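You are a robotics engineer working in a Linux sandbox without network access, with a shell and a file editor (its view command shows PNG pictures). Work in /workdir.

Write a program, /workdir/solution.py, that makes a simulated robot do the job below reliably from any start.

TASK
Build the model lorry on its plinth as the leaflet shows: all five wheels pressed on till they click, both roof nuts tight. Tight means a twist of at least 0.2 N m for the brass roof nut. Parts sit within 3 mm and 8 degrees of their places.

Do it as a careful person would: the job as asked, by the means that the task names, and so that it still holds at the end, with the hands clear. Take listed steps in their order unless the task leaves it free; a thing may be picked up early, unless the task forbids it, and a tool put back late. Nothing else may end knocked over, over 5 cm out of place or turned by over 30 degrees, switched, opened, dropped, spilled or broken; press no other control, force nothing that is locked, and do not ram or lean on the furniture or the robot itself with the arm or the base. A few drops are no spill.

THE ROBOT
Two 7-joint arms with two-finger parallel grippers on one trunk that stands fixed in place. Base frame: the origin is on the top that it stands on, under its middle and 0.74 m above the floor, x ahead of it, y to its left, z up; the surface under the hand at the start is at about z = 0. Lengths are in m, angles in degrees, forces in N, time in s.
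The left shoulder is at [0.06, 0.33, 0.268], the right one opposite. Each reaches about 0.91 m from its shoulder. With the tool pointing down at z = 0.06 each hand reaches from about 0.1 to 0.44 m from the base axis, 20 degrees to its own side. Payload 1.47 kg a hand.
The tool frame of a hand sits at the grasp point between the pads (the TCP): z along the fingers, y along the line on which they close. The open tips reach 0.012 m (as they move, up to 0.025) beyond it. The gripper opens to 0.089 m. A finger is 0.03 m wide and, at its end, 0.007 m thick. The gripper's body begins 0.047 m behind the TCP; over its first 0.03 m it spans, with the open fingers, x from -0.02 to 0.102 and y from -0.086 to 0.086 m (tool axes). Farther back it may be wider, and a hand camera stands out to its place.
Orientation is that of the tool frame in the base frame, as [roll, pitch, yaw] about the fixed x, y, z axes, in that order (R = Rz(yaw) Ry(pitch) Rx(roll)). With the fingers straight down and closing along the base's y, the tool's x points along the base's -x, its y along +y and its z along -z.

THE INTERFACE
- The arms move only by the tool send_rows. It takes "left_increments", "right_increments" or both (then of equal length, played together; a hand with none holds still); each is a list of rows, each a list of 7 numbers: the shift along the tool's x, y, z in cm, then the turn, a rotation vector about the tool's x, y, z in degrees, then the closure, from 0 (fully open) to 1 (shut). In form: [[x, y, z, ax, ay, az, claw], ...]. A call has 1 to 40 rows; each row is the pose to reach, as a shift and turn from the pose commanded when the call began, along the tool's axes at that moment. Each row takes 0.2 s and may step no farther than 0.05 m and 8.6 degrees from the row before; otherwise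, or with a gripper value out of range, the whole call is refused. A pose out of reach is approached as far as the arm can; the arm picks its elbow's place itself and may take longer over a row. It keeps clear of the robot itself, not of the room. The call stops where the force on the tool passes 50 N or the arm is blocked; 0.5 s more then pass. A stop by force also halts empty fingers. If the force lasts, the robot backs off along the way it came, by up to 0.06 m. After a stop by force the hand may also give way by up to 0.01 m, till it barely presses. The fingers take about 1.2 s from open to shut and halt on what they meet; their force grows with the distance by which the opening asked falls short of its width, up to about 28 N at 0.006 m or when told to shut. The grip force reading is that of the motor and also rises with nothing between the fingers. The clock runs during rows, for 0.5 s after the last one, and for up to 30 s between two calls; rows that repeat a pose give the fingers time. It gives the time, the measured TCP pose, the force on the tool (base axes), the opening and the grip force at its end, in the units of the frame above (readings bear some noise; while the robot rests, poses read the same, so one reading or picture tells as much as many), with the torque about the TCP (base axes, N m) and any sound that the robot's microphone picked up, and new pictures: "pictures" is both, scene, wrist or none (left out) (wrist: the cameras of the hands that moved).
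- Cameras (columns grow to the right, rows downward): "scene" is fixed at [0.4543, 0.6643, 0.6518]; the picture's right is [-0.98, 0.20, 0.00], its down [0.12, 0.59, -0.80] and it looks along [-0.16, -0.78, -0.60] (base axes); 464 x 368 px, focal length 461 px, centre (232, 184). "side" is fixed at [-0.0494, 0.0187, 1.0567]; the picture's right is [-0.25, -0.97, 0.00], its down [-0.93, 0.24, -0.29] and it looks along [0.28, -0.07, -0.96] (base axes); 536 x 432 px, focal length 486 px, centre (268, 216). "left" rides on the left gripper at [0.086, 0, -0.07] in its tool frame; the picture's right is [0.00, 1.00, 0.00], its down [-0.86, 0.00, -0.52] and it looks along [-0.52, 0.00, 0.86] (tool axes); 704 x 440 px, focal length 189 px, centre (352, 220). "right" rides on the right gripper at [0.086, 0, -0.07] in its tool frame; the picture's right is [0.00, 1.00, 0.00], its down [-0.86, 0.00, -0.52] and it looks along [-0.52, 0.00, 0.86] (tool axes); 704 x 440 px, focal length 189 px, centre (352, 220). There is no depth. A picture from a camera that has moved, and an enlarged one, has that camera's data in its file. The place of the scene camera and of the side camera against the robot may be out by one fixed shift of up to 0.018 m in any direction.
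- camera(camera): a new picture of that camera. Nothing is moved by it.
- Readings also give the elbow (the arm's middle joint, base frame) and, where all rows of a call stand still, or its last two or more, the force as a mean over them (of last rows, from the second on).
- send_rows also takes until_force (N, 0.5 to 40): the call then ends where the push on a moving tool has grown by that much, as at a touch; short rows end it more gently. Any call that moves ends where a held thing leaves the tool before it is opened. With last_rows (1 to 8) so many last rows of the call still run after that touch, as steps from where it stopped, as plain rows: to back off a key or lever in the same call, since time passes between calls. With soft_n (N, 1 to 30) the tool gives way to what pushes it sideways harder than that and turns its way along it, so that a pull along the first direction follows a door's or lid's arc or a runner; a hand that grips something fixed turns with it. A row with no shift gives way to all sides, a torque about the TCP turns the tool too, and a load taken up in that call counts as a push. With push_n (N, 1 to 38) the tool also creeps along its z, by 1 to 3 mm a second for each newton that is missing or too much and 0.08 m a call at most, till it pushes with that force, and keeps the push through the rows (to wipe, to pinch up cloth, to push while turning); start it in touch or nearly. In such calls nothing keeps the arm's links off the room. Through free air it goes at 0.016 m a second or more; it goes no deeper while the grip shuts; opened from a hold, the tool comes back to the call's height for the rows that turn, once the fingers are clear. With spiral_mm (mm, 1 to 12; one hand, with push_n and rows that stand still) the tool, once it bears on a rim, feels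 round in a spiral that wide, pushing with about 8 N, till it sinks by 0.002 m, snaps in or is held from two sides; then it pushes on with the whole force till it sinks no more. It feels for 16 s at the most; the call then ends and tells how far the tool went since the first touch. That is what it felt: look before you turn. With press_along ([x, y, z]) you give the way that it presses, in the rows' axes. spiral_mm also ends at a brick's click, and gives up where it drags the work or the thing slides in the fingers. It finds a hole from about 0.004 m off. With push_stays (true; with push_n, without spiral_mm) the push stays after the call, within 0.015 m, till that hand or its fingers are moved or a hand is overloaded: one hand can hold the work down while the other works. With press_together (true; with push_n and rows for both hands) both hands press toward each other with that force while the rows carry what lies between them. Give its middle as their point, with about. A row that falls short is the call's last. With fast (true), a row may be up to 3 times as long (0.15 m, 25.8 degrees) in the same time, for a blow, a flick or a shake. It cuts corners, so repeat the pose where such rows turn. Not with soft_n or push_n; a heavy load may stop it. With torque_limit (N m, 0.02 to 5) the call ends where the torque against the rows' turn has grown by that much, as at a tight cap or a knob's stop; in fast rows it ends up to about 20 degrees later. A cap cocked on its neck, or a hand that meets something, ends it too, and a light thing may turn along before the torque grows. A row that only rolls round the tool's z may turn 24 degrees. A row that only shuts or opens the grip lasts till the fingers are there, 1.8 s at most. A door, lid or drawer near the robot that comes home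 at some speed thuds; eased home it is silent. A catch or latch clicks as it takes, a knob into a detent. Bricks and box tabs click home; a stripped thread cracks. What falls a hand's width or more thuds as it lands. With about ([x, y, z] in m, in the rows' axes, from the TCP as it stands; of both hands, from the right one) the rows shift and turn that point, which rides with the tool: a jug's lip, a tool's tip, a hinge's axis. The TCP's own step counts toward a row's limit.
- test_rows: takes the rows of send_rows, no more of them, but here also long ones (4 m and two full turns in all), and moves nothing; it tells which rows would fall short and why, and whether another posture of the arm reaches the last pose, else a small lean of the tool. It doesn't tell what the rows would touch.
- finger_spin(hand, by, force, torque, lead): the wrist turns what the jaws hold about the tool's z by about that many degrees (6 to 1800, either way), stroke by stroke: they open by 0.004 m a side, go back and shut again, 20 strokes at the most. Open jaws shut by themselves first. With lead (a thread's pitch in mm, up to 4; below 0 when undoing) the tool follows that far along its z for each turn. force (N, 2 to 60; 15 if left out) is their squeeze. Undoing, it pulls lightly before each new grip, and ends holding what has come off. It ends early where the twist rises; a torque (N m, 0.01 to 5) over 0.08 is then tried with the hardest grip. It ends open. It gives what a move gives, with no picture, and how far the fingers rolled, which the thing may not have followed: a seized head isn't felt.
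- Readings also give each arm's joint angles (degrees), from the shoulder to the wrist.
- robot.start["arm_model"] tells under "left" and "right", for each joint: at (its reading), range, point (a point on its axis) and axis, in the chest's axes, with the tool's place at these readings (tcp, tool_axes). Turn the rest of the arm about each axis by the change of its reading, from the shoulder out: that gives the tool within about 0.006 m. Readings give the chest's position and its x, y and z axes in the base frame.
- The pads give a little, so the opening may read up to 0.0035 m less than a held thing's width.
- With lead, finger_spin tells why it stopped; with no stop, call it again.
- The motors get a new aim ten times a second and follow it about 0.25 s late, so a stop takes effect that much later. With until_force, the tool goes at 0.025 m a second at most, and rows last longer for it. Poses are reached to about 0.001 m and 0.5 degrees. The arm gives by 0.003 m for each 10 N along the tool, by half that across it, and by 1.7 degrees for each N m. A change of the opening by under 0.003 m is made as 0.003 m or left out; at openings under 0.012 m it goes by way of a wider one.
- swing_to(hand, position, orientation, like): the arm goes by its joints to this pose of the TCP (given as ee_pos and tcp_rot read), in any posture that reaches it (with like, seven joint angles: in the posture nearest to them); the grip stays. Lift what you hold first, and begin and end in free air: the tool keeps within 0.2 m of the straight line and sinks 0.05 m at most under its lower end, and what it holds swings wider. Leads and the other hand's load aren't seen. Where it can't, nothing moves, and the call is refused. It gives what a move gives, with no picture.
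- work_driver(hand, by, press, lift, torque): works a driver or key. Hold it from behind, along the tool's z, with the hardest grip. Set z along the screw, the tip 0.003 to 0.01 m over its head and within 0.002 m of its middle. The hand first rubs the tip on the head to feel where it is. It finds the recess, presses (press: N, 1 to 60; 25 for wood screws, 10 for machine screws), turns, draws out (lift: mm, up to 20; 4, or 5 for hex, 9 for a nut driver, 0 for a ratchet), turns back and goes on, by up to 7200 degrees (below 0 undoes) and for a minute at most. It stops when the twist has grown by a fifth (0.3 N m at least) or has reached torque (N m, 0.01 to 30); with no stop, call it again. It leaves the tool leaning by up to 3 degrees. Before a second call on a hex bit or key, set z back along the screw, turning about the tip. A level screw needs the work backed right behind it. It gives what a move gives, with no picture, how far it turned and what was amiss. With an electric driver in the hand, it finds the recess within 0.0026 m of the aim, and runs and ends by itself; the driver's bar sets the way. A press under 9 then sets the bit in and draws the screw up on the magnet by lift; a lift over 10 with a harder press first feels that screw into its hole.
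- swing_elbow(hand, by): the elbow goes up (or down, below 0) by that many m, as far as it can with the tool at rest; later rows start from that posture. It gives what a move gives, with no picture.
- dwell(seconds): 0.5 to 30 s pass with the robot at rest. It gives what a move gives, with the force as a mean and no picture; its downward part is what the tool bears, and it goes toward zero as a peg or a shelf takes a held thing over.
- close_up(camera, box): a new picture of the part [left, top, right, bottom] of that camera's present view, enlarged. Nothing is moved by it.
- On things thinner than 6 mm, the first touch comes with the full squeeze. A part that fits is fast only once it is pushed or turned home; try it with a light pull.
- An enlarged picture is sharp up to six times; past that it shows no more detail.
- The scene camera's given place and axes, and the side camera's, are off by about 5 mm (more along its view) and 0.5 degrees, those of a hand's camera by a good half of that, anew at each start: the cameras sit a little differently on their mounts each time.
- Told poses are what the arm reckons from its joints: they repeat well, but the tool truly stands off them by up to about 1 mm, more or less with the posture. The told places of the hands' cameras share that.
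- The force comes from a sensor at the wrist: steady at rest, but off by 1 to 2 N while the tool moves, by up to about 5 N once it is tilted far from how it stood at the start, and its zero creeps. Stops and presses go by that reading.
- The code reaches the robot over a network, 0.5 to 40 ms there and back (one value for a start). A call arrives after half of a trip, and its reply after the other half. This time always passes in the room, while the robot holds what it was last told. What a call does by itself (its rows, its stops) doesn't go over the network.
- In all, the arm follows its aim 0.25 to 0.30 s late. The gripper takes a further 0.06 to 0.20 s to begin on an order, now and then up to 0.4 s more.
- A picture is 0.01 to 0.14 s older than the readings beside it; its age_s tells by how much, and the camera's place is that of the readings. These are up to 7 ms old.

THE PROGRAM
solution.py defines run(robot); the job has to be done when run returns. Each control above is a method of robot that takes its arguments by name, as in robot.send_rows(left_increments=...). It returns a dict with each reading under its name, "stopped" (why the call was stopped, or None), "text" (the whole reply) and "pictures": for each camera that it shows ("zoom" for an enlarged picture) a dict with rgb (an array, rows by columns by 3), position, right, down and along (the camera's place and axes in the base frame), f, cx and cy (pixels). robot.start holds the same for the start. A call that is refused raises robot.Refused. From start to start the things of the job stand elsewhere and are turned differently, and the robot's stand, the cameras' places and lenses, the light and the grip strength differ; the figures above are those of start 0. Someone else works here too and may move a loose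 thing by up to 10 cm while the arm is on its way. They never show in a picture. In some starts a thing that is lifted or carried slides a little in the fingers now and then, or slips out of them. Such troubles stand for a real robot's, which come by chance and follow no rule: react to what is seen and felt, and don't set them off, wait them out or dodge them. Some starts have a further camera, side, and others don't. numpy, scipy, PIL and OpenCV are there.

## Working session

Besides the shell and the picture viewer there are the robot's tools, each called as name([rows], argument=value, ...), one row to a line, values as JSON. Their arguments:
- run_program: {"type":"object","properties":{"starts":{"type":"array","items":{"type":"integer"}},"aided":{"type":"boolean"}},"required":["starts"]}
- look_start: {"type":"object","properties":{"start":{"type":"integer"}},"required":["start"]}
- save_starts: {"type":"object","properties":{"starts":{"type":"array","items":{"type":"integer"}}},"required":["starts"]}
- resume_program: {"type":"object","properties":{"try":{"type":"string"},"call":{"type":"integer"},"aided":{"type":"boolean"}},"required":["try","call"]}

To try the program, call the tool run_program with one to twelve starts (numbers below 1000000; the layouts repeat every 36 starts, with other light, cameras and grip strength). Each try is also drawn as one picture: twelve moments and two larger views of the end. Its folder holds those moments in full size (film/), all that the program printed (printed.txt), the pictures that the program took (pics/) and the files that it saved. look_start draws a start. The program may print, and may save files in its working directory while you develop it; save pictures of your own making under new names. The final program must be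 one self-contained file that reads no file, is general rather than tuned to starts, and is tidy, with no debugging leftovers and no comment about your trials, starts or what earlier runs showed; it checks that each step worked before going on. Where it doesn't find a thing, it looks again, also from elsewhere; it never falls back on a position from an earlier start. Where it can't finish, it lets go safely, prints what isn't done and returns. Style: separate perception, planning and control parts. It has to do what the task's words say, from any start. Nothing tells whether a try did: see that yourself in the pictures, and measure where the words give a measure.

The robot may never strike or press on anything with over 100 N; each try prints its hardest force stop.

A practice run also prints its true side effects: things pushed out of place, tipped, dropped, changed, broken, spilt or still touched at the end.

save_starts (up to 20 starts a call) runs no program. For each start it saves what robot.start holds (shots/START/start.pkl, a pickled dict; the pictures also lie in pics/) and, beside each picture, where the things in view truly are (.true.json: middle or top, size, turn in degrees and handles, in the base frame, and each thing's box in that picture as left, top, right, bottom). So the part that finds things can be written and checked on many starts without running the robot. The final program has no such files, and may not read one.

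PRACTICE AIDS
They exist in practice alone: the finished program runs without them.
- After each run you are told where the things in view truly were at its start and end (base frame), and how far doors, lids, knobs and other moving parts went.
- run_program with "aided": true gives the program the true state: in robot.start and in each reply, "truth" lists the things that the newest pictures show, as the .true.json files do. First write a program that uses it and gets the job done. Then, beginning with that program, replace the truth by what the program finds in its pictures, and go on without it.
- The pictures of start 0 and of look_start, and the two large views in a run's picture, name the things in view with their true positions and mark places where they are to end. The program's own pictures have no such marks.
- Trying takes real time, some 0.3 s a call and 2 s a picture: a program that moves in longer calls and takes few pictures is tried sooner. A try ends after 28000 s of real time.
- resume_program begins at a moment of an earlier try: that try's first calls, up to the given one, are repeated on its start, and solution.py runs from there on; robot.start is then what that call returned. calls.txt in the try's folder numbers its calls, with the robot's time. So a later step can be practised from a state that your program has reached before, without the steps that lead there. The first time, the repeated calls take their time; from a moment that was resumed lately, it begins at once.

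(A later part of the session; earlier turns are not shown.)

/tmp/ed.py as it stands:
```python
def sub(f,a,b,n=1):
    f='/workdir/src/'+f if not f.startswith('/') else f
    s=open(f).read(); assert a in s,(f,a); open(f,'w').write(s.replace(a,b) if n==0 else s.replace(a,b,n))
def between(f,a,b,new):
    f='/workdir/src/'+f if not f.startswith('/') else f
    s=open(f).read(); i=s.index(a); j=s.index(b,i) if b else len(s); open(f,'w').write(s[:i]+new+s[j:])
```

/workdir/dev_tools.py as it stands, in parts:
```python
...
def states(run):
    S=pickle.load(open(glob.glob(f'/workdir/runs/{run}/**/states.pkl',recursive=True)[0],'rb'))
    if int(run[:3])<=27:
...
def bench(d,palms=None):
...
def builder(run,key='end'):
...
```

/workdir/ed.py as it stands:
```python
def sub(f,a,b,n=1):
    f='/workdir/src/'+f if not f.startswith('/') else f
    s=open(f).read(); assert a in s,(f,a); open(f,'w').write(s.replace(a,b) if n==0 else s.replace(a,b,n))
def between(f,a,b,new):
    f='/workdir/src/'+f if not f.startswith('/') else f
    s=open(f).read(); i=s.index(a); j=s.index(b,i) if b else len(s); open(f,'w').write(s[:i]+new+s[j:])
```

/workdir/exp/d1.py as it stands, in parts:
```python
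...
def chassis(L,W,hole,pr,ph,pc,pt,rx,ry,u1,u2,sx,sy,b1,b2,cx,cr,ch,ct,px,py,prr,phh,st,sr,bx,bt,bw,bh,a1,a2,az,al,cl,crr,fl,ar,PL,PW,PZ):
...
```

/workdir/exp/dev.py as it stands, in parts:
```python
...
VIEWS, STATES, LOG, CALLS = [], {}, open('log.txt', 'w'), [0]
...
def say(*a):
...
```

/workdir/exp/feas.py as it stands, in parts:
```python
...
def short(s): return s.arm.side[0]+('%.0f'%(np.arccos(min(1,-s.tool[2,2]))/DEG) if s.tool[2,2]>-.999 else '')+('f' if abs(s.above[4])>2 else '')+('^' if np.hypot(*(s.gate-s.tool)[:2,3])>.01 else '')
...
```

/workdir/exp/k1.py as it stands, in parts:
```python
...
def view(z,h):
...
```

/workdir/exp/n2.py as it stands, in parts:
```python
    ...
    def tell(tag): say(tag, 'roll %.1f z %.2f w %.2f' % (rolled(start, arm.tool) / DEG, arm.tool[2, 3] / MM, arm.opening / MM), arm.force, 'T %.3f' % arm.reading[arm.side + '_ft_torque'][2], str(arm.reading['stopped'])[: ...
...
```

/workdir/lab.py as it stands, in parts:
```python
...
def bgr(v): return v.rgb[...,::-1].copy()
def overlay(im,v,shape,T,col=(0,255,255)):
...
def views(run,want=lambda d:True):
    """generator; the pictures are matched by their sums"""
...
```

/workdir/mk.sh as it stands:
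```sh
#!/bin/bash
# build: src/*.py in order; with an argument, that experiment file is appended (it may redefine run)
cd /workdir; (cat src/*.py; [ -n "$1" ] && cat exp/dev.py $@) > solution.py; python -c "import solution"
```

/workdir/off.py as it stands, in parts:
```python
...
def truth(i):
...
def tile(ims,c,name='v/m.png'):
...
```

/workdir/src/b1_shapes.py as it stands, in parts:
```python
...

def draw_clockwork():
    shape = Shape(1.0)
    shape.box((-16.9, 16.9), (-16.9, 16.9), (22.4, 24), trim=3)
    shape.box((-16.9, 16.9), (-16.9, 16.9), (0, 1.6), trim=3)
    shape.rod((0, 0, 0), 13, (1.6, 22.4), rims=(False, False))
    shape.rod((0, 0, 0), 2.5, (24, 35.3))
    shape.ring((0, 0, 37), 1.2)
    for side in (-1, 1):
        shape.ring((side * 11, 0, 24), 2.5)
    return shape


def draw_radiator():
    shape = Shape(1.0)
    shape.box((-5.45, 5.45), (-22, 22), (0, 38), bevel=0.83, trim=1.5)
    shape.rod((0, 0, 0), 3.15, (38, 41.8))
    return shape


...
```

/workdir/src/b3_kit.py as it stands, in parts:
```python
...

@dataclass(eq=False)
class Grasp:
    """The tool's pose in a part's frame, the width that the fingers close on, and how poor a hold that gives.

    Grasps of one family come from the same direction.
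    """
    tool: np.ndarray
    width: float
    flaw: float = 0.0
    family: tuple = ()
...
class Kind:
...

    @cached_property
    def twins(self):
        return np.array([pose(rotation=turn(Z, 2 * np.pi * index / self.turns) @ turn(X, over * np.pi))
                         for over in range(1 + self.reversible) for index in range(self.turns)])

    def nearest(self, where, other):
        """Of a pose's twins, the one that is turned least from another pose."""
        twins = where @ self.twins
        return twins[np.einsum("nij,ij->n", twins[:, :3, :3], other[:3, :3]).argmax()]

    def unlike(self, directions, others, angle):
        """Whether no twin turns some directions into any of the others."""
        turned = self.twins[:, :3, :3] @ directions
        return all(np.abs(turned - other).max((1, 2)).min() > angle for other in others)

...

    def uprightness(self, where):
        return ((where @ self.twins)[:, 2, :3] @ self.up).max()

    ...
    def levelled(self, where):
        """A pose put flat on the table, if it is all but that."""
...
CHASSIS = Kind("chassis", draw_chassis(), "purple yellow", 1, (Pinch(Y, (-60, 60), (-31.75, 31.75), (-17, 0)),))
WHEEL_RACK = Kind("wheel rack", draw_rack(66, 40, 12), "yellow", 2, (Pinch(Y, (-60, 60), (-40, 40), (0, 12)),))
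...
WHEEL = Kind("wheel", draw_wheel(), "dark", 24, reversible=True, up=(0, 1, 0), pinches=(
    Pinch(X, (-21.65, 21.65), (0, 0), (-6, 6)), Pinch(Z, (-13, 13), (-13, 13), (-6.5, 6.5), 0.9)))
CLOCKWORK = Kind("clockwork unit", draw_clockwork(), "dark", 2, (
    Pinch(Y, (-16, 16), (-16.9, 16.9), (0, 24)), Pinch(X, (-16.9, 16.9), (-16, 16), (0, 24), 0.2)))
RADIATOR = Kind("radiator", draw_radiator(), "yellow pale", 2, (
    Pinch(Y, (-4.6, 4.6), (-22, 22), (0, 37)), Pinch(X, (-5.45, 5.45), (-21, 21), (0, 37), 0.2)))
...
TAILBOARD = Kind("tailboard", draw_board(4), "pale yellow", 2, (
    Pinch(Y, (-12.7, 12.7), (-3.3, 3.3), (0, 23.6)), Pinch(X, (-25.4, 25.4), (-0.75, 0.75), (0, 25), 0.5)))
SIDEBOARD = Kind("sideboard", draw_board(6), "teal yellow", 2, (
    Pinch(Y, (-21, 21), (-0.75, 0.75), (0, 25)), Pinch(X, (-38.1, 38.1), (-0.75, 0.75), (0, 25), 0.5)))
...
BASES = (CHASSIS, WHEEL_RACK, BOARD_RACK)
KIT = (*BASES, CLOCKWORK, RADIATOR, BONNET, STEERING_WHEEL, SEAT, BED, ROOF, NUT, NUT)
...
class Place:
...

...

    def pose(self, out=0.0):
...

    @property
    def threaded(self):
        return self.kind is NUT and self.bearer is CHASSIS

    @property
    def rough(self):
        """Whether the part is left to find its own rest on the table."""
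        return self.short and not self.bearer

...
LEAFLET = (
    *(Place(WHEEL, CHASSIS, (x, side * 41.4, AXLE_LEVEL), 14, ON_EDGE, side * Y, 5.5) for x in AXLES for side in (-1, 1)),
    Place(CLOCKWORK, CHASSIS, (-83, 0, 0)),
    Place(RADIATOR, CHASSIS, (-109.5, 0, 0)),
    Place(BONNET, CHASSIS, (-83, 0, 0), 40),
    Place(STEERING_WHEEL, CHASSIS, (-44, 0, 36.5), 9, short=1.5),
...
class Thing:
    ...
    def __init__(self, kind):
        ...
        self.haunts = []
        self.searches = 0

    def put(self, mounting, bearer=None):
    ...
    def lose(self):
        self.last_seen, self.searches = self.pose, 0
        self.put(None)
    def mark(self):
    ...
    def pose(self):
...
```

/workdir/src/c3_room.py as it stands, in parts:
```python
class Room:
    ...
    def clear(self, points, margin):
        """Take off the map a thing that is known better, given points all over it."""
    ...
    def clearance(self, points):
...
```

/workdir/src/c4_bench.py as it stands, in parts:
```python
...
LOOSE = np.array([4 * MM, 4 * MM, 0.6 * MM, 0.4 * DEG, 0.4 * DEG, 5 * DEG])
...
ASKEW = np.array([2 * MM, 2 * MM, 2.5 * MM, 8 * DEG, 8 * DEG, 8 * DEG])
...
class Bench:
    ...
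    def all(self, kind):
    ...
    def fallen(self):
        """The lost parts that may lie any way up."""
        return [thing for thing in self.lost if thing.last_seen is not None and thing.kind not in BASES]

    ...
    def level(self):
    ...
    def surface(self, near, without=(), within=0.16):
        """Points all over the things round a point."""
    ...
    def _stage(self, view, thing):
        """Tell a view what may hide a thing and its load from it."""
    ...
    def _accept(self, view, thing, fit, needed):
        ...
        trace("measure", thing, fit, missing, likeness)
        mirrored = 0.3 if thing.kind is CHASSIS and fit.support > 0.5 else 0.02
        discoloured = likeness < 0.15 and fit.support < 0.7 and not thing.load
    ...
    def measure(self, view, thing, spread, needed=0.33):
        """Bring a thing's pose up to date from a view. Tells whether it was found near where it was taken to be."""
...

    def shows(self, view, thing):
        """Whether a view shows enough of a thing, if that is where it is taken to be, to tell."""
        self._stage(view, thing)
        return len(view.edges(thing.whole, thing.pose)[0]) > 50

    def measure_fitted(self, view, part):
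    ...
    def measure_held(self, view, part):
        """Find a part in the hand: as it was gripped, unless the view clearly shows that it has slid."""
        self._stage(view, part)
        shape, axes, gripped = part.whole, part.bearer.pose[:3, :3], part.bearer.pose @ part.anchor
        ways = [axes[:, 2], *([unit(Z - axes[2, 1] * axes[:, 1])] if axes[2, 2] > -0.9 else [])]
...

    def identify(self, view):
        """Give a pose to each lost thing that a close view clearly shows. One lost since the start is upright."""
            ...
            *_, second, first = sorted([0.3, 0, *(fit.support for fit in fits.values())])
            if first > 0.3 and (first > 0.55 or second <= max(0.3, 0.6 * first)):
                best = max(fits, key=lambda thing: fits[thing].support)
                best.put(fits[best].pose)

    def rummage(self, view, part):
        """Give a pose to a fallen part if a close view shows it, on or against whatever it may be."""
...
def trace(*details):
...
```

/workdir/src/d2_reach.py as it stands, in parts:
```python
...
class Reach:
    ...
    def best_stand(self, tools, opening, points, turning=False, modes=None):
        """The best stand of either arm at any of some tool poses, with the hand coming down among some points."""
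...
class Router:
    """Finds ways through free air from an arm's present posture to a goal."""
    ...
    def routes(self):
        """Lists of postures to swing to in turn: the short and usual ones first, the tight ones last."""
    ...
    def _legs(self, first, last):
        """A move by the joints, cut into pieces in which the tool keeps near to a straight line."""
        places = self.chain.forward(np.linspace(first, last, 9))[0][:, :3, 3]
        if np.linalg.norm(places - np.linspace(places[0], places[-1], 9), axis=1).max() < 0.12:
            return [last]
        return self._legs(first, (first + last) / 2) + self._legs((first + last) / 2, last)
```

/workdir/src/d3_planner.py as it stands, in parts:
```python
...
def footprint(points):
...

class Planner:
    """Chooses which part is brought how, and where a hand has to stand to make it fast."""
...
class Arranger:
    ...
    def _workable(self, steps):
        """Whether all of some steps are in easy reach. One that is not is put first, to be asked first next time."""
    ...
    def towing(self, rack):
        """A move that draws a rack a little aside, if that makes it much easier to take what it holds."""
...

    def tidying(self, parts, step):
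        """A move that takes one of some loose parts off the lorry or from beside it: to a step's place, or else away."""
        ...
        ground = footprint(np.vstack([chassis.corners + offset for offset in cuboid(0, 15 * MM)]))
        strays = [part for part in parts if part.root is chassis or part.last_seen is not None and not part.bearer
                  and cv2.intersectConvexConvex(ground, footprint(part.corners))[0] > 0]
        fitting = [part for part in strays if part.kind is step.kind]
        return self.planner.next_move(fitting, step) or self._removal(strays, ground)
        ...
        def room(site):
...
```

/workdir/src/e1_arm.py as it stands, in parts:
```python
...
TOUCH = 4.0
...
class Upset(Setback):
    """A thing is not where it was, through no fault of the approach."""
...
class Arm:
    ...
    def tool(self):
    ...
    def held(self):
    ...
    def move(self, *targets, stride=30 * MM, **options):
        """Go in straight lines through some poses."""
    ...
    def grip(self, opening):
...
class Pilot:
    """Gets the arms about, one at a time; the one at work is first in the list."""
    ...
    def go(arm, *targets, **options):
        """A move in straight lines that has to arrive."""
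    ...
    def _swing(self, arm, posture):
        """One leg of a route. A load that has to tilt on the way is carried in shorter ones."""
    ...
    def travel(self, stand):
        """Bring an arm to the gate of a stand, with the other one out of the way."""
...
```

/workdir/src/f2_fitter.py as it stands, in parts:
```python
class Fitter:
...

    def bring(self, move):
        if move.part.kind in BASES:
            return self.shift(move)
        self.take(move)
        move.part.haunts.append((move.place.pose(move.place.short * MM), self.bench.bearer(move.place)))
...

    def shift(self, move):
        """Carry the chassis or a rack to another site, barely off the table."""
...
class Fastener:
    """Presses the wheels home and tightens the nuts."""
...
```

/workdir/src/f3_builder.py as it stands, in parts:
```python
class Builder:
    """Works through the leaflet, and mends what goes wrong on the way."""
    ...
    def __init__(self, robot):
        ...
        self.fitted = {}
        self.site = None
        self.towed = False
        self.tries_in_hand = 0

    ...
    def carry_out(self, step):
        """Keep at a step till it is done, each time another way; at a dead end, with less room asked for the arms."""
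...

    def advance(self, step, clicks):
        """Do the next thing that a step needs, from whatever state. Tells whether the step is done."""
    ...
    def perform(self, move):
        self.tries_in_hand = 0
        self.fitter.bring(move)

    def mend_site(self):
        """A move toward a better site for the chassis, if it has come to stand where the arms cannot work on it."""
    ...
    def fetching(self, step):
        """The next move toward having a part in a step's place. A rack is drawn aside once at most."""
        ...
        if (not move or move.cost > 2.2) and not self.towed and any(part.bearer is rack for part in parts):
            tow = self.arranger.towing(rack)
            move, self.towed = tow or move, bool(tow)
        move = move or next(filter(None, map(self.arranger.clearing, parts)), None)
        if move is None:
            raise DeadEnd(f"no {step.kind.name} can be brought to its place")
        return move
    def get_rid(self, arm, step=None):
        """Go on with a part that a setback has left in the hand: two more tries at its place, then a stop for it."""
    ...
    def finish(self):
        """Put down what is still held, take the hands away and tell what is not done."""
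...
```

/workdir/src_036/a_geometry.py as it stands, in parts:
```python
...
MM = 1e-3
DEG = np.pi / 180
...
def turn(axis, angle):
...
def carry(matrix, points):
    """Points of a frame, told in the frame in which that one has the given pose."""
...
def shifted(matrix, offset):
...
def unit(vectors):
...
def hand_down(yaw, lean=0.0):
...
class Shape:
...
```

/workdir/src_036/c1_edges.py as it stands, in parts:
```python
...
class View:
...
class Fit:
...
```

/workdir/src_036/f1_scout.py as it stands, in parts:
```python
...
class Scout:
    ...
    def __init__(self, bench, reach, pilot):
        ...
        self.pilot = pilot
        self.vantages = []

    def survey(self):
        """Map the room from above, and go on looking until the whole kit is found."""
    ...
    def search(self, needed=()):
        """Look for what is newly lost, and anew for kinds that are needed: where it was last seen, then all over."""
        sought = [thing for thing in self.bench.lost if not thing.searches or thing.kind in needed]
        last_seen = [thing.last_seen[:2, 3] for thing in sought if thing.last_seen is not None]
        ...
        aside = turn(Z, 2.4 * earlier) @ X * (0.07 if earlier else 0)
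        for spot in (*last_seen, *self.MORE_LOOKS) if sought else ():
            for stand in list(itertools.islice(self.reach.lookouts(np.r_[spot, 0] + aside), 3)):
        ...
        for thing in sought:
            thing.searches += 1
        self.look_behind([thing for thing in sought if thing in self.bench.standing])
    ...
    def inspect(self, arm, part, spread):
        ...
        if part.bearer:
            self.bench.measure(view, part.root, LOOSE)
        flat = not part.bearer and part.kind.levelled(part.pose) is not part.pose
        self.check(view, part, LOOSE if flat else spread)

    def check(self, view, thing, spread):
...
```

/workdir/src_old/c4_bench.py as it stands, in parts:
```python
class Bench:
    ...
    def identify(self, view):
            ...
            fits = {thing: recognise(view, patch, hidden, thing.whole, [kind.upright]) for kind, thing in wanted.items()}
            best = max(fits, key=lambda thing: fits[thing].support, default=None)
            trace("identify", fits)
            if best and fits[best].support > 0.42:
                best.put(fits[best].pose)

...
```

```bash
cd /workdir && cp -r src src_037 && cat > /tmp/e1.py <<'E'
import sys; sys.path.insert(0,'/workdir')
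from ed import *
between('b1_shapes.py','def draw_clockwork','def draw_radiator','''def draw_clockwork():
    """Its shaft and its holes are all that tells its ways of lying apart, so they are drawn twice over."""
    shape = Shape(1.0)
    shape.box((-16.9, 16.9), (-16.9, 16.9), (22.4, 24), trim=3)
    shape.box((-16.9, 16.9), (-16.9, 16.9), (0, 1.6), trim=3)
    shape.rod((0, 0, 0), 13, (3, 20), rims=(False, False))
    for x, y in itertools.product((-13.3, 13.3), repeat=2):
        shape.rod((x, y, 0), 2, (1.6, 22.4), rims=(False, False))
    for _ in range(2):
        shape.rod((0, 0, 0), 2.5, (24, 35.3))
        shape.ring((0, 0, 37), 1.2)
        for x, z in itertools.product((-11, 11), (0, 24)):
            shape.ring((x, 0, z), 2.5)
    return shape


''')
sub('b3_kit.py','''    def uprightness(self, where):''','''    @cached_property
    def doubles(self):
        """The turns about its bulk, other than its twins, that leave it looking much the same."""
        bulk = max(self.shape.hulls, key=lambda hull: ConvexHull(hull).volume)
        middle, size = (bulk.min(0) + bulk.max(0)) / 2, np.ptp(self.shape.corners, axis=0)
        found = [np.eye(3)]
        for over, quarter in itertools.product((0, 1), range(2 if abs(size[0] - size[1]) < 2 * MM else 1)):
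            axes = turn(Z, quarter * np.pi / 2) @ turn(X, over * np.pi)
            if self.unlike(axes, found, DEG):
                found.append(axes)
        return [pose(middle, axes) @ pose(-middle) for axes in found[1:]]

    def uprightness(self, where):''')
sub('c4_bench.py','mirrored = 0.3 if thing.kind is CHASSIS and fit.support > 0.5 else 0.02','mirrored = 0.3 if thing.kind is CHASSIS and fit.support > 0.4 else 0.02')
sub('c4_bench.py','''    def shows(self, view, thing):
        """Whether a view shows enough of a thing, if that is where it is taken to be, to tell."""
        self._stage(view, thing)
        return len(view.edges(thing.whole, thing.pose)[0]) > 50
''','''    def reconsider(self, view, part):
        """Try the other ways of lying for which a part may have been mistaken. Tells whether one is clearly better."""
        def rated(guess):
            fit = follow(view, shape, guess, ASKEW)
            where = settle_depth(view, shape, guess, fit.pose, ASKEW)
            return Fit(where, fit.support - view.missing(shape, where))

        self._stage(view, part)
        shape, flat = part.kind.shape, part.kind.levelled(part.pose) is not part.pose
        guesses = [part.pose @ double for double in part.kind.doubles]
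        guesses = [Ground(np.zeros((0, 3)), view.camera[:3, 3]).lodge(shape, guess) for guess in guesses] if flat else guesses
        best = max(map(rated, guesses), key=lambda fit: fit.support, default=None)
        trace("reconsider", part.kind.name, best and best.support, rated(part.pose).support)
        if better := best and best.support > max(rated(part.pose).support + 0.04, 0.4):
            part.put(best.pose)
        return better

    def shows(self, view, thing, points=50):
        """Whether a view shows enough of a thing, if that is where it is taken to be, to tell."""
        self._stage(view, thing)
        return len(view.edges(thing.whole, thing.pose)[0]) > points
''')
sub('c4_bench.py','''        self._stage(view, part)
        shape, axes, gripped''','''        if not self.shows(view, part, 20):
            return True
        shape, axes, gripped''')
sub('c4_bench.py','''            if first > 0.3 and (first > 0.55 or second <= max(0.3, 0.6 * first)):
                best = max(fits, key=lambda thing: fits[thing].support)
                best.put(fits[best].pose)
''','''            best = max(fits, key=lambda thing: fits[thing].support, default=None)
            if first > 0.55 or first > 0.3 and second <= max(0.3, 0.6 * first) and best not in self.fallen:
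                best.put(fits[best].pose)
''')
sub('f3_builder.py','''        self.fitter.bring(move)
''','''        self.fitter.bring(move)
        self.towed |= move.part.kind is WHEEL_RACK
''')
sub('f3_builder.py','''            tow = self.arranger.towing(rack)
            move, self.towed = tow or move, bool(tow)
''','''            move = self.arranger.towing(rack) or move
''')
sub('d2_reach.py','''        """A move by the joints, cut into pieces in which the tool keeps near to a straight line."""
        places = self.chain.forward(np.linspace(first, last, 9))[0][:, :3, 3]
        if np.linalg.norm(places - np.linspace(places[0], places[-1], 9), axis=1).max() < 0.12:
''','''        """A move by the joints, cut into pieces in which the tool keeps near to a straight line and a load goes gently."""
        places = self.chain.forward(np.linspace(first, last, 9))[0][:, :3, 3]
        gentle = not self.arm.held or np.linalg.norm(places[-1] - places[0]) < 0.15
        if gentle and np.linalg.norm(places - np.linspace(places[0], places[-1], 9), axis=1).max() < 0.12:
''')
E
python /tmp/e1.py && ./mk.sh exp/j0.py && cat > exp/t.py <<'E'
from lab import *
import dev_tools as D, solution as S
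S.trace=lambda tag,*a: print('   ',tag,*a) if tag=='reconsider' else print('   id',[(t.kind.name,round(f.support,2),f.pose[2,:3].round(2)) for t,f in a[0].items()]) if tag=='identify' else print('   m s %.2f m %.2f'%(a[1].support,a[2])) if tag=='measure' else None
for k in KIT+(WHEEL,SIDEBOARD,TAILBOARD): print(k.name,len(k.doubles),[r[2,:3].round(1) for r in k.rests] if k is CLOCKWORK else '')
ims=[]
for v in views('037_start87',lambda d:d['call'] in (235,250,257,263,270,285,291,297,768)):
    b=D.bench(v.d['state']); b.room.heights[:]=0; c=v.d['call']; print(c)
    p=b.all(CLOCKWORK if c<700 else RADIATOR)[0]; p.last_seen=np.eye(4)
    if p.mounting is None:
        b.identify(v)
        if p.mounting is None: b.rummage(v,p)
    else: b.measure(v,p,ASKEW)
    im=(255*(bgr(v)/255.)**.75).astype(np.uint8)
    if p.mounting is not None:
        b.reconsider(v,p); print('   up',p.pose[2,:3].round(2),p.middle.round(3)); overlay(im,v,p.kind.shape,p.pose)
    cv2.putText(im,str(c),(3,14),0,.5,(0,255,255)); ims.append(im)
tile([cv2.resize(i,None,fx=.75,fy=.75,interpolation=cv2.INTER_AREA) for i in ims],3)
E
OMP_NUM_THREADS=1 timeout 500 python -m exp.t
```

```text
chassis 1 
wheel rack 1 
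board rack 1 
clockwork unit 3 [array([0., 0., 1.]), array([1., 0., 0.]), array([0., 1., 0.]), array([ 0.6,  0. , -0.8]), array([ 0. ,  0.6, -0.8])]
radiator 1 
bonnet 3 
steering wheel 0 
seat 1 
load bed 1 
roof 1 
nut 1 
nut 1 
wheel 0 
sideboard 1 
tailboard 1 
235
   m s 0.61 m 0.00
    reconsider clockwork unit 0.5484033500135079 0.6128338957919416
   up [-0. -0.  1.] [0.029 0.209 0.017]
250
   id [('clockwork unit', np.float64(0.39), array([1., 0., 0.]))]
   id [('clockwork unit', np.float64(0.69), array([ 0.96,  0.28, -0.05]))]
    reconsider clockwork unit 0.7064418353122155 0.7081930793561757
   up [ 0.96  0.28 -0.05] [0.023 0.187 0.021]
257
   m s 0.40 m 0.17
    reconsider clockwork unit 0.550502001656189 0.22936894401767388
   up [ 0. -1. -0.] [0.022 0.188 0.017]
263
   m s 0.62 m 0.01
    reconsider clockwork unit 0.6569860280224948 0.6078427490933318
   up [ 0.27 -0.96 -0.07] [0.026 0.19  0.018]
270
   m s 0.48 m 0.00
    reconsider clockwork unit 0.7496295562059645 0.5983861112345575
   up [ 0. -1.  0.] [0.022 0.188 0.017]
285
   m s 0.48 m 0.00
    reconsider clockwork unit 0.6692808728987492 0.4759490924780311
   up [ 0.    0.01 -1.  ] [ 0.476 -0.349  0.018]
291
   id [('clockwork unit', np.float64(0.29), array([0., 0., 1.]))]
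   id [('clockwork unit', np.float64(0.78), array([ 0.01,  0.01, -1.  ]))]
    reconsider clockwork unit 0.6374028242913427 0.7775744134119971
   up [ 0.01  0.01 -1.  ] [ 0.476 -0.349  0.018]
297
   m s 0.28 m 0.00
    reconsider clockwork unit 0.7147054302821679 0.2820715722136723
   up [-0. -0. -1.] [ 0.476 -0.349  0.02 ]
768
   id [('radiator', np.float64(0.33), array([1., 0., 0.]))]
   id [('radiator', np.float64(0.68), array([ 0.91,  0.41, -0.02]))]
    reconsider radiator 0.6485791498035075 0.673786306350661
   up [ 0.91  0.41 -0.02] [0.253 0.14  0.014]
```

View /workdir/v/m.png

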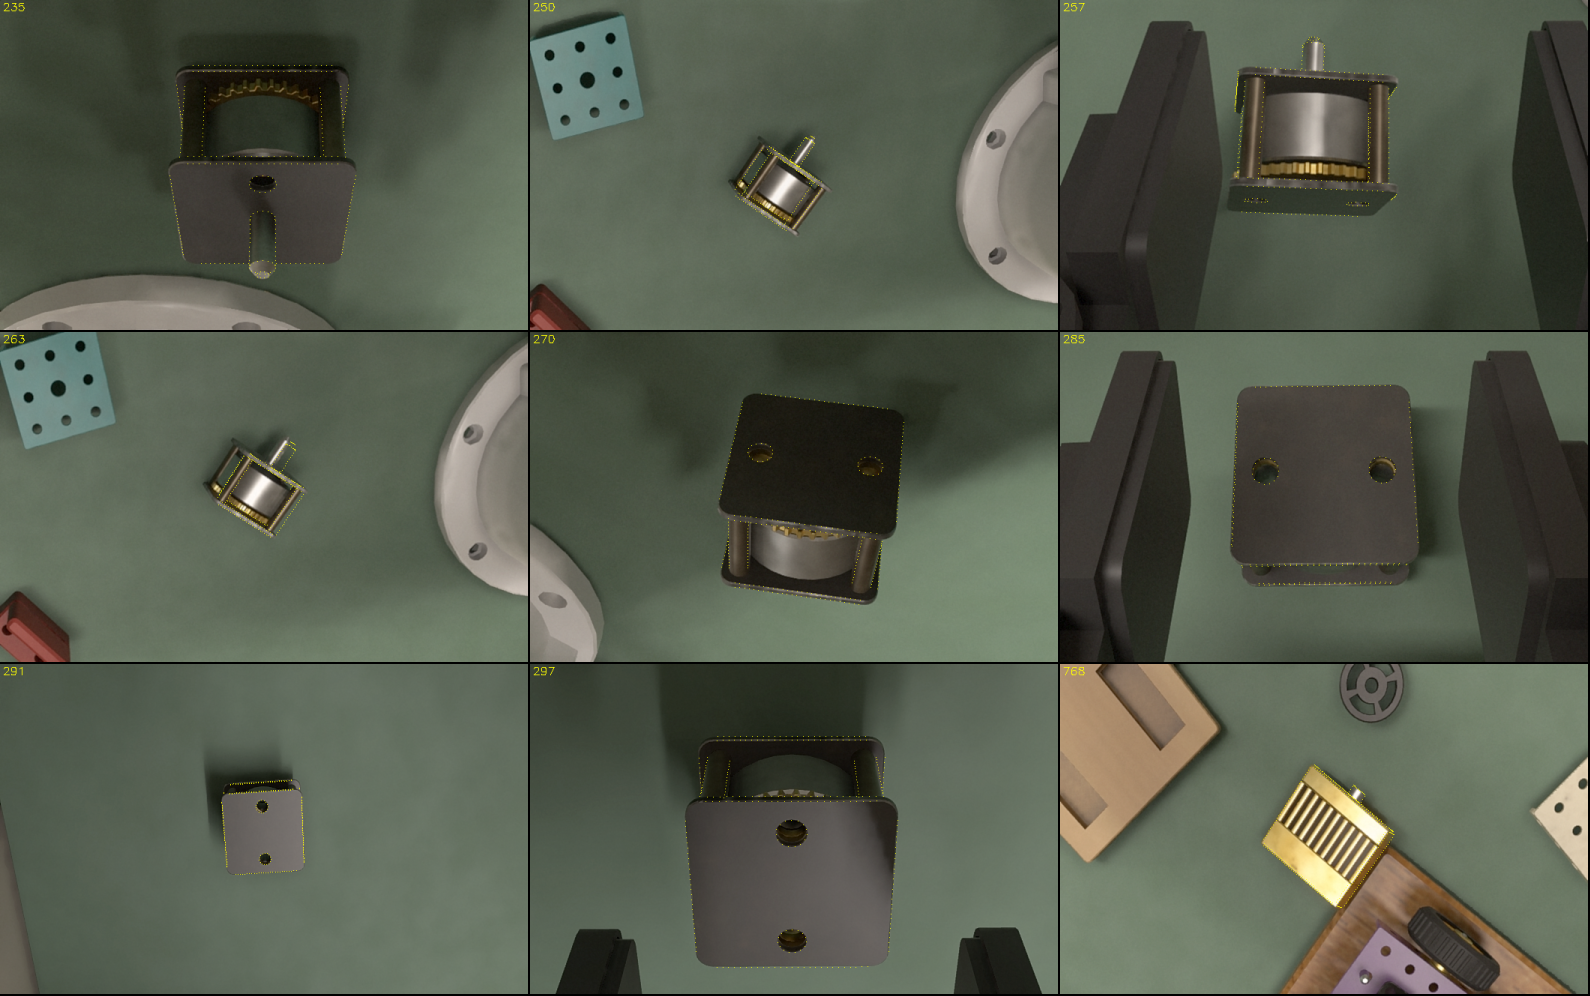

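```bash
cd /workdir && cat > /tmp/e2.py <<'E'
import sys; sys.path.insert(0,'/workdir')
from ed import *
sub('b3_kit.py','''        self.searches = 0
''','''        self.sought = False
''')
sub('b3_kit.py','self.last_seen, self.searches = self.pose, 0','self.last_seen, self.sought = self.pose, False')
sub('b3_kit.py','''    @property
    def root(self):''','''    @property
    def stray(self):
        """Whether it is a part that has been lost once and is not in or on anything that holds it."""
        return self.last_seen is not None and not self.bearer and self.kind not in BASES

    @property
    def root(self):''')
sub('c4_bench.py','return [thing for thing in self.lost if thing.last_seen is not None and thing.kind not in BASES]','return [thing for thing in self.lost if thing.stray]')
sub('f1_scout.py','''        self.vantages = []
''','''        self.vantages = []
        self.searches = 0
''')
between('f1_scout.py','        sought = [thing','        for spot in (*last','''        sought = [thing for thing in self.bench.lost if not thing.sought or thing.kind in needed]
        last_seen = [thing.last_seen[:2, 3] for thing in sought if thing.last_seen is not None]
        aside = turn(Z, 2.4 * self.searches) @ X * (0.07 if self.searches else 0)
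        self.searches += bool(sought)
''')
sub('f1_scout.py','thing.searches += 1','thing.sought = True')
sub('f1_scout.py','''            self.bench.measure(view, part.root, LOOSE)
''','''            self.bench.measure(view, part.root, LOOSE)
        if part.stray and self.bench.reconsider(view, part):
            raise Upset(f"the {part.kind.name} lies another way than it seemed")
''')
sub('d3_planner.py','''        strays = [part for part in parts if part.root is chassis or part.last_seen is not None and not part.bearer
                  and cv2.intersectConvexConvex(ground, footprint(part.corners))[0] > 0]
''','''        strays = [part for part in parts if part.root is chassis
                  or part.stray and cv2.intersectConvexConvex(ground, footprint(part.corners))[0] > 0]
''')
sub('d3_planner.py','''class Planner:''','''@dataclass(eq=False)
class Drag:
    """One hand sets its shut fingertips on a part, from a stand, and draws it some way over the table."""
    part: Thing
    stand: Stand
    way: np.ndarray


class Planner:''')
sub('d3_planner.py','''    def tidying(self, parts, step):''','''    def dragging(self, part):
        """The way to draw a part that no hand can take a little into the open."""
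        others = [footprint(thing.corners) for thing in self.bench.standing if thing is not part]
        top = np.r_[carry(part.pose, part.kind.shape.balance)[:2], part.corners[:, 2].max() + 4 * MM]

        def room(spot):
            return min(-max(cv2.pointPolygonTest(each, spot[:2], True) for each in others), 0.07, spot[0] - 0.02,
                       np.linalg.norm(spot - FEET, axis=1).min() - 0.12, self.bench.room.clearance(spot[None])[0] - 0.04)

        def touching(axes):
            corners = draw_hand(0).corners @ axes.T
            return pose(top - corners[corners[:, 2] < corners[:, 2].min() + 0.1 * MM].mean(0), axes)

        bearings = np.arange(0, 360, 20) * DEG
        way = max((0.045 * turn(Z, bearing) @ X for bearing in bearings), key=lambda way: room(top + way / 3) + room(top + way))
        for lean in (0, 20 * DEG, 40 * DEG, 55 * DEG):
            tools = [touching(hand_down(yaw, sign * lean)) for yaw in bearings for sign in {1, -1 if lean < 0.5 else 1}]
            if stand := self.reach.best_stand(tools, 0, self.bench.surface(top)):
                return Drag(part, stand, way)
        return None

    def tidying(self, parts, step):''')
sub('f2_fitter.py','''    def bring(self, move):
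''','''    def bring(self, move):
        if isinstance(move, Drag):
            return self.drag(move)
''')
sub('f2_fitter.py','''    def shift(self, move):''','''    def drag(self, move):
        part, stand, arm = move.part, move.stand, move.stand.arm
        trace("drag", part.kind.name, (part.middle / MM).round(), (move.way / MM).round())
        trace("put", stand)
        self.pilot.travel(stand)
        self.scout.glance(arm)
        arm.grip(0)
        self.pilot.go(arm, stand.hover)
        lowest = shifted(stand.tool, -part.corners[:, 2].max() * Z)
        part.mark()
        part.lose()
        if arm.move(stand.tool, until_force=TOUCH) or arm.move(lowest, stride=2 * MM, until_force=TOUCH):
            pressing = shifted(arm.aim, -1.5 * MM * Z)
            arm.move(pressing)
            trace("pressing", arm.force)
            arm.move(shifted(pressing, move.way), stride=4 * MM, until_force=8)

    def shift(self, move):''')
sub('f3_builder.py','''                    self.site = None
                    self.reach.slack += 5 * MM
''','''                    self.think_again(step)
''')
sub('f3_builder.py','''    def advance(self, step, clicks):''','''    def think_again(self, step):
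        """Ask for less room, and doubt both the site of the chassis and the poses of parts that have strayed."""
        self.reach.slack += 5 * MM
        self.site = None
        for part in self.bench.standing:
            if part.stray and part.kind is step.kind:
                part.mark()
                part.lose()

    def advance(self, step, clicks):''')
sub('f3_builder.py','''        if move is None:
''','''        if not move and self.reach.slack:
            move = next(filter(None, (self.arranger.dragging(part) for part in parts if part.stray)), None)
        if move is None:
''')
E
python /tmp/e2.py && ./mk.sh exp/j0.py && sed -n 60,94p src/a_geometry.py && cat > exp/t.py <<'E'
from lab import *
import dev_tools as D
from exp.feas import short
b=D.builder('037_start87'); p=b.bench.all(RADIATOR)[0]; p.lose()
v=list(views('037_start87',lambda d:d['call']==768))[0]
b.bench.rummage(v,p); print(p.middle,p.pose[2]); b.bench.level()
t=time.time()
try: m=b.fetching(LEAFLET[5]); print(m.place.spot,m.place.bearer,short(m.stand),m.cost,m.grasp.width)
except DeadEnd as e: print(e)
print(time.time()-t); t=time.time()
d=b.arranger.dragging(p); print(d.way,short(d.stand),d.stand.tool[:3,3],time.time()-t)
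E
OMP_NUM_THREADS=1 timeout 500 python -m exp.t
```

```text
    return pose(-matrix[:3, :3].T @ matrix[:3, 3], matrix[:3, :3].T)


def carry(matrix, points):
    """Points of a frame, told in the frame in which that one has the given pose."""
    return np.asarray(points, float) @ matrix[:3, :3].T + matrix[:3, 3]


def shifted(matrix, offset):
    return pose(matrix[:3, 3] + offset, matrix[:3, :3])


def raised(matrix, level):
    """A pose lifted to a level, unless it is higher."""
    return shifted(matrix, max(level - matrix[2, 3], 0) * Z)


def unit(vectors):
    return vectors / np.maximum(np.linalg.norm(vectors, axis=-1, keepdims=True), 1e-12)


def cuboid(middle, half_size):
    return np.add(middle, np.multiply(list(itertools.product((-1, 1), repeat=3)), half_size))


def gap(first, second):
    """Distance and angle between two poses."""
    twist = to_twist(inverse(first) @ second)
    return np.linalg.norm(twist[:3]), np.linalg.norm(twist[3:])


def heading(matrix):
    return np.arctan2(matrix[1, 0], matrix[0, 0])


[0.2528 0.1401 0.0143] [ 0.9131  0.407  -0.0237  0.0148]
[ 389.7785 -322.7215    5.45  ] None r24 1.1835195829032121 0.044
10.150071859359741
[-0.0345  0.0289  0.    ] r [0.2511 0.1401 0.057 ] 0.10009217262268066
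```

```bash
cd /workdir && cat > /tmp/e3.py <<'E'
import sys; sys.path.insert(0,'/workdir')
from ed import *
sub('d3_planner.py','''        for lean in (0, 20 * DEG, 40 * DEG, 55 * DEG):
            tools = [touching(hand_down(yaw, sign * lean)) for yaw in bearings for sign in {1, -1 if lean < 0.5 else 1}]
''','''        for lean in np.array([0, -20, 20, -40, -55]) * DEG:
            tools = [touching(hand_down(yaw, lean)) for yaw in bearings]
''')
E
python /tmp/e3.py; cat > exp/k1.py <<'E'

# practice only: let each part fall once on purpose, to try the recovery
PLAN = dict(rng=None, armed=False, drag=False)
def _drop(arm, toward):
    rng = PLAN['rng']; PLAN['armed'] = False; part = arm.held
    way = unit((toward - arm.aim[:3, 3]) * [1, 1, 0] + rng.normal(0, .03, 3) * [1, 1, 0]) * rng.uniform(0, .012)
    tilt = unit(rng.normal(0, 1, 3) * [1, 1, 0]) * rng.uniform(2, 5) * DEG
    back = arm.aim; shift = back[:3, :3].T @ way
    rows = [[*map(float, shift * k * 100), *map(float, tilt * k / DEG), 1.0 if k < 4 else 0.0] for k in range(1, 7)]
    say('DROP', part.kind.name, (arm.aim[:3, 3] / MM).round())
    arm.reading = arm.robot.send_rows(**{arm.side + '_increments': rows}); arm.palm.put(arm.tool); arm.aim = arm.tool
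    part.lose(); arm.claw = 0.0
    arm.move(back)
    raise Upset('dropped on purpose')
_fly0 = Pilot.fly
def _fly(self, arm, goal):
    if not (PLAN['armed'] and arm.held and arm.held.kind not in BASES): return _fly0(self, arm, goal)
    legs = next(Router(self.reach, arm, goal).routes()); rng = PLAN['rng']
    count = len(legs) if rng.random() < .3 else rng.integers(0, len(legs) + 1)
    for leg in legs[:count]: self._swing(arm, leg)
    _drop(arm, arm.stand.tool[:3, 3])
Pilot.fly = _fly
_fetching0 = Builder.fetching
def _fetching(self, step):
    strays = [p for p in self.bench.standing if p.stray and p.kind is step.kind]
    if PLAN['drag'] and strays and not PLAN['armed']:
        PLAN['drag'] = False
        if d := self.arranger.dragging(strays[0]): return d
    loose = [p for p in self.bench.placed if p.kind is step.kind and p not in self.fitted.values() and not p.stray]
    if not PLAN['armed'] and PLAN['must'] and any(p.last_seen is not None for p in self.bench.all(step.kind) if p not in self.fitted.values()):
        hide = [p for p in loose if p.last_seen is None]
        keep = dict(self.fitted); self.fitted.update({i: p for i, p in enumerate(hide)})
        try: return _fetching0(self, step)
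        finally: self.fitted.clear(); self.fitted.update(keep)
    return _fetching0(self, step)
Builder.fetching = _fetching
Fastener.screw = lambda self, step, nut: None
def main(b):
    b.scout.survey()
    seed = int(abs(b.bench.chassis.pose[:2, 3] @ [1e5, 3e5])); PLAN['rng'] = rng = np.random.default_rng(seed)
    steps = [(0, 4, 6, 8, 9, 11, 13, 14), (3, 5, 7, 9, 10, 12, 13, 15)][int(b.bench.chassis.pose[0, 3] * 100) % 2]
    b.site = b.bench.chassis.pose if b.arranger._workable([LEAFLET[k] for k in steps]) else None
    for n, k in enumerate(steps):
        if CALLS[0] > 900: break
        step = LEAFLET[k]; trace('step', b, step)
        PLAN.update(armed=True, drag=n == 1, must=True); b.ACTIONS = 14
        ok = b.carry_out(step); say('RESULT', step.kind.name, ok); print(step.kind.name, ok)
        if not ok:
            PLAN['armed'] = False
            for arm in b.arms:
                if arm.held:
                    try: b.get_rid(arm)
                    except Setback: pass
            for t in b.bench.lost: t.sought = True
    b.finish()
E
./mk.sh exp/k1.py && grep -n "def snapshot" -A3 exp/dev.py | head -5; python - <<'E'
import sys; sys.path.insert(0,'/workdir')
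from off import truth
for i in range(36):
    t=truth(i); c=[x for x in t if 'chassis' in x['name']][0]; print(i,c['centre'][:2],c['yaw'],int(c['centre'][0]*100)%2,end=' | ')
E
```

```text
18:def snapshot(b, full=True):
19-    T = b.bench.things + [a.palm for a in sorted(b.arms, key=lambda a: a.side)]
20-    ix = lambda t: T.index(t) if t else None
21-    d = dict(things=[(t.mounting, ix(t.bearer)) for t in T], fitted={LEAFLET.index(s): T.index(t) for s, t in b.fitted.items()})
0 [0.337, -0.117] -72.0 1 | 1 [0.196, -0.171] 178.0 1 | 2 [0.31, -0.35] -90.0 1 | 3 [0.381, -0.032] 95.0 0 | 4 [0.186, -0.085] 117.0 0 | 5 [0.332, -0.376] 89.0 1 | 6 [0.242, -0.081] 175.0 0 | 7 [0.37, -0.39] 77.0 1 | 8 [0.31, 0.0] -90.0 1 | 9 [0.22, -0.372] -81.0 0 | 10 [0.359, -0.021] 90.0 1 | 11 [0.36, -0.05] -90.0 0 | 12 [0.279, -0.066] -139.0 1 | 13 [0.36, -0.05] -90.0 0 | 14 [0.193, -0.121] 167.0 1 | 15 [0.21, 0.0] -90.0 1 | 16 [0.165, 0.037] -89.0 0 | 17 [0.385, -0.077] -94.0 0 | 18 [0.36, -0.05] -90.0 0 | 19 [0.276, -0.079] 12.0 1 | 20 [0.223, -0.155] 54.0 0 | 21 [0.36, -0.05] -90.0 0 | 22 [0.241, -0.039] 165.0 0 | 23 [0.36, -0.35] -90.0 0 | 24 [0.221, -0.062] 167.0 0 | 25 [0.233, 0.074] 178.0 1 | 26 [0.31, 0.0] -90.0 1 | 27 [0.207, -0.485] -20.0 0 | 28 [0.282, -0.041] -2.0 0 | 29 [0.247, 0.025] 20.0 0 | 30 [0.196, -0.076] 75.0 1 | 31 [0.162, -0.028] 68.0 0 | 32 [0.221, -0.039] -83.0 0 | 33 [0.21, -0.517] 170.0 1 | 34 [0.195, -0.037] -4.0 1 | 35 [0.36, -0.05] -90.0 0 | 
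```

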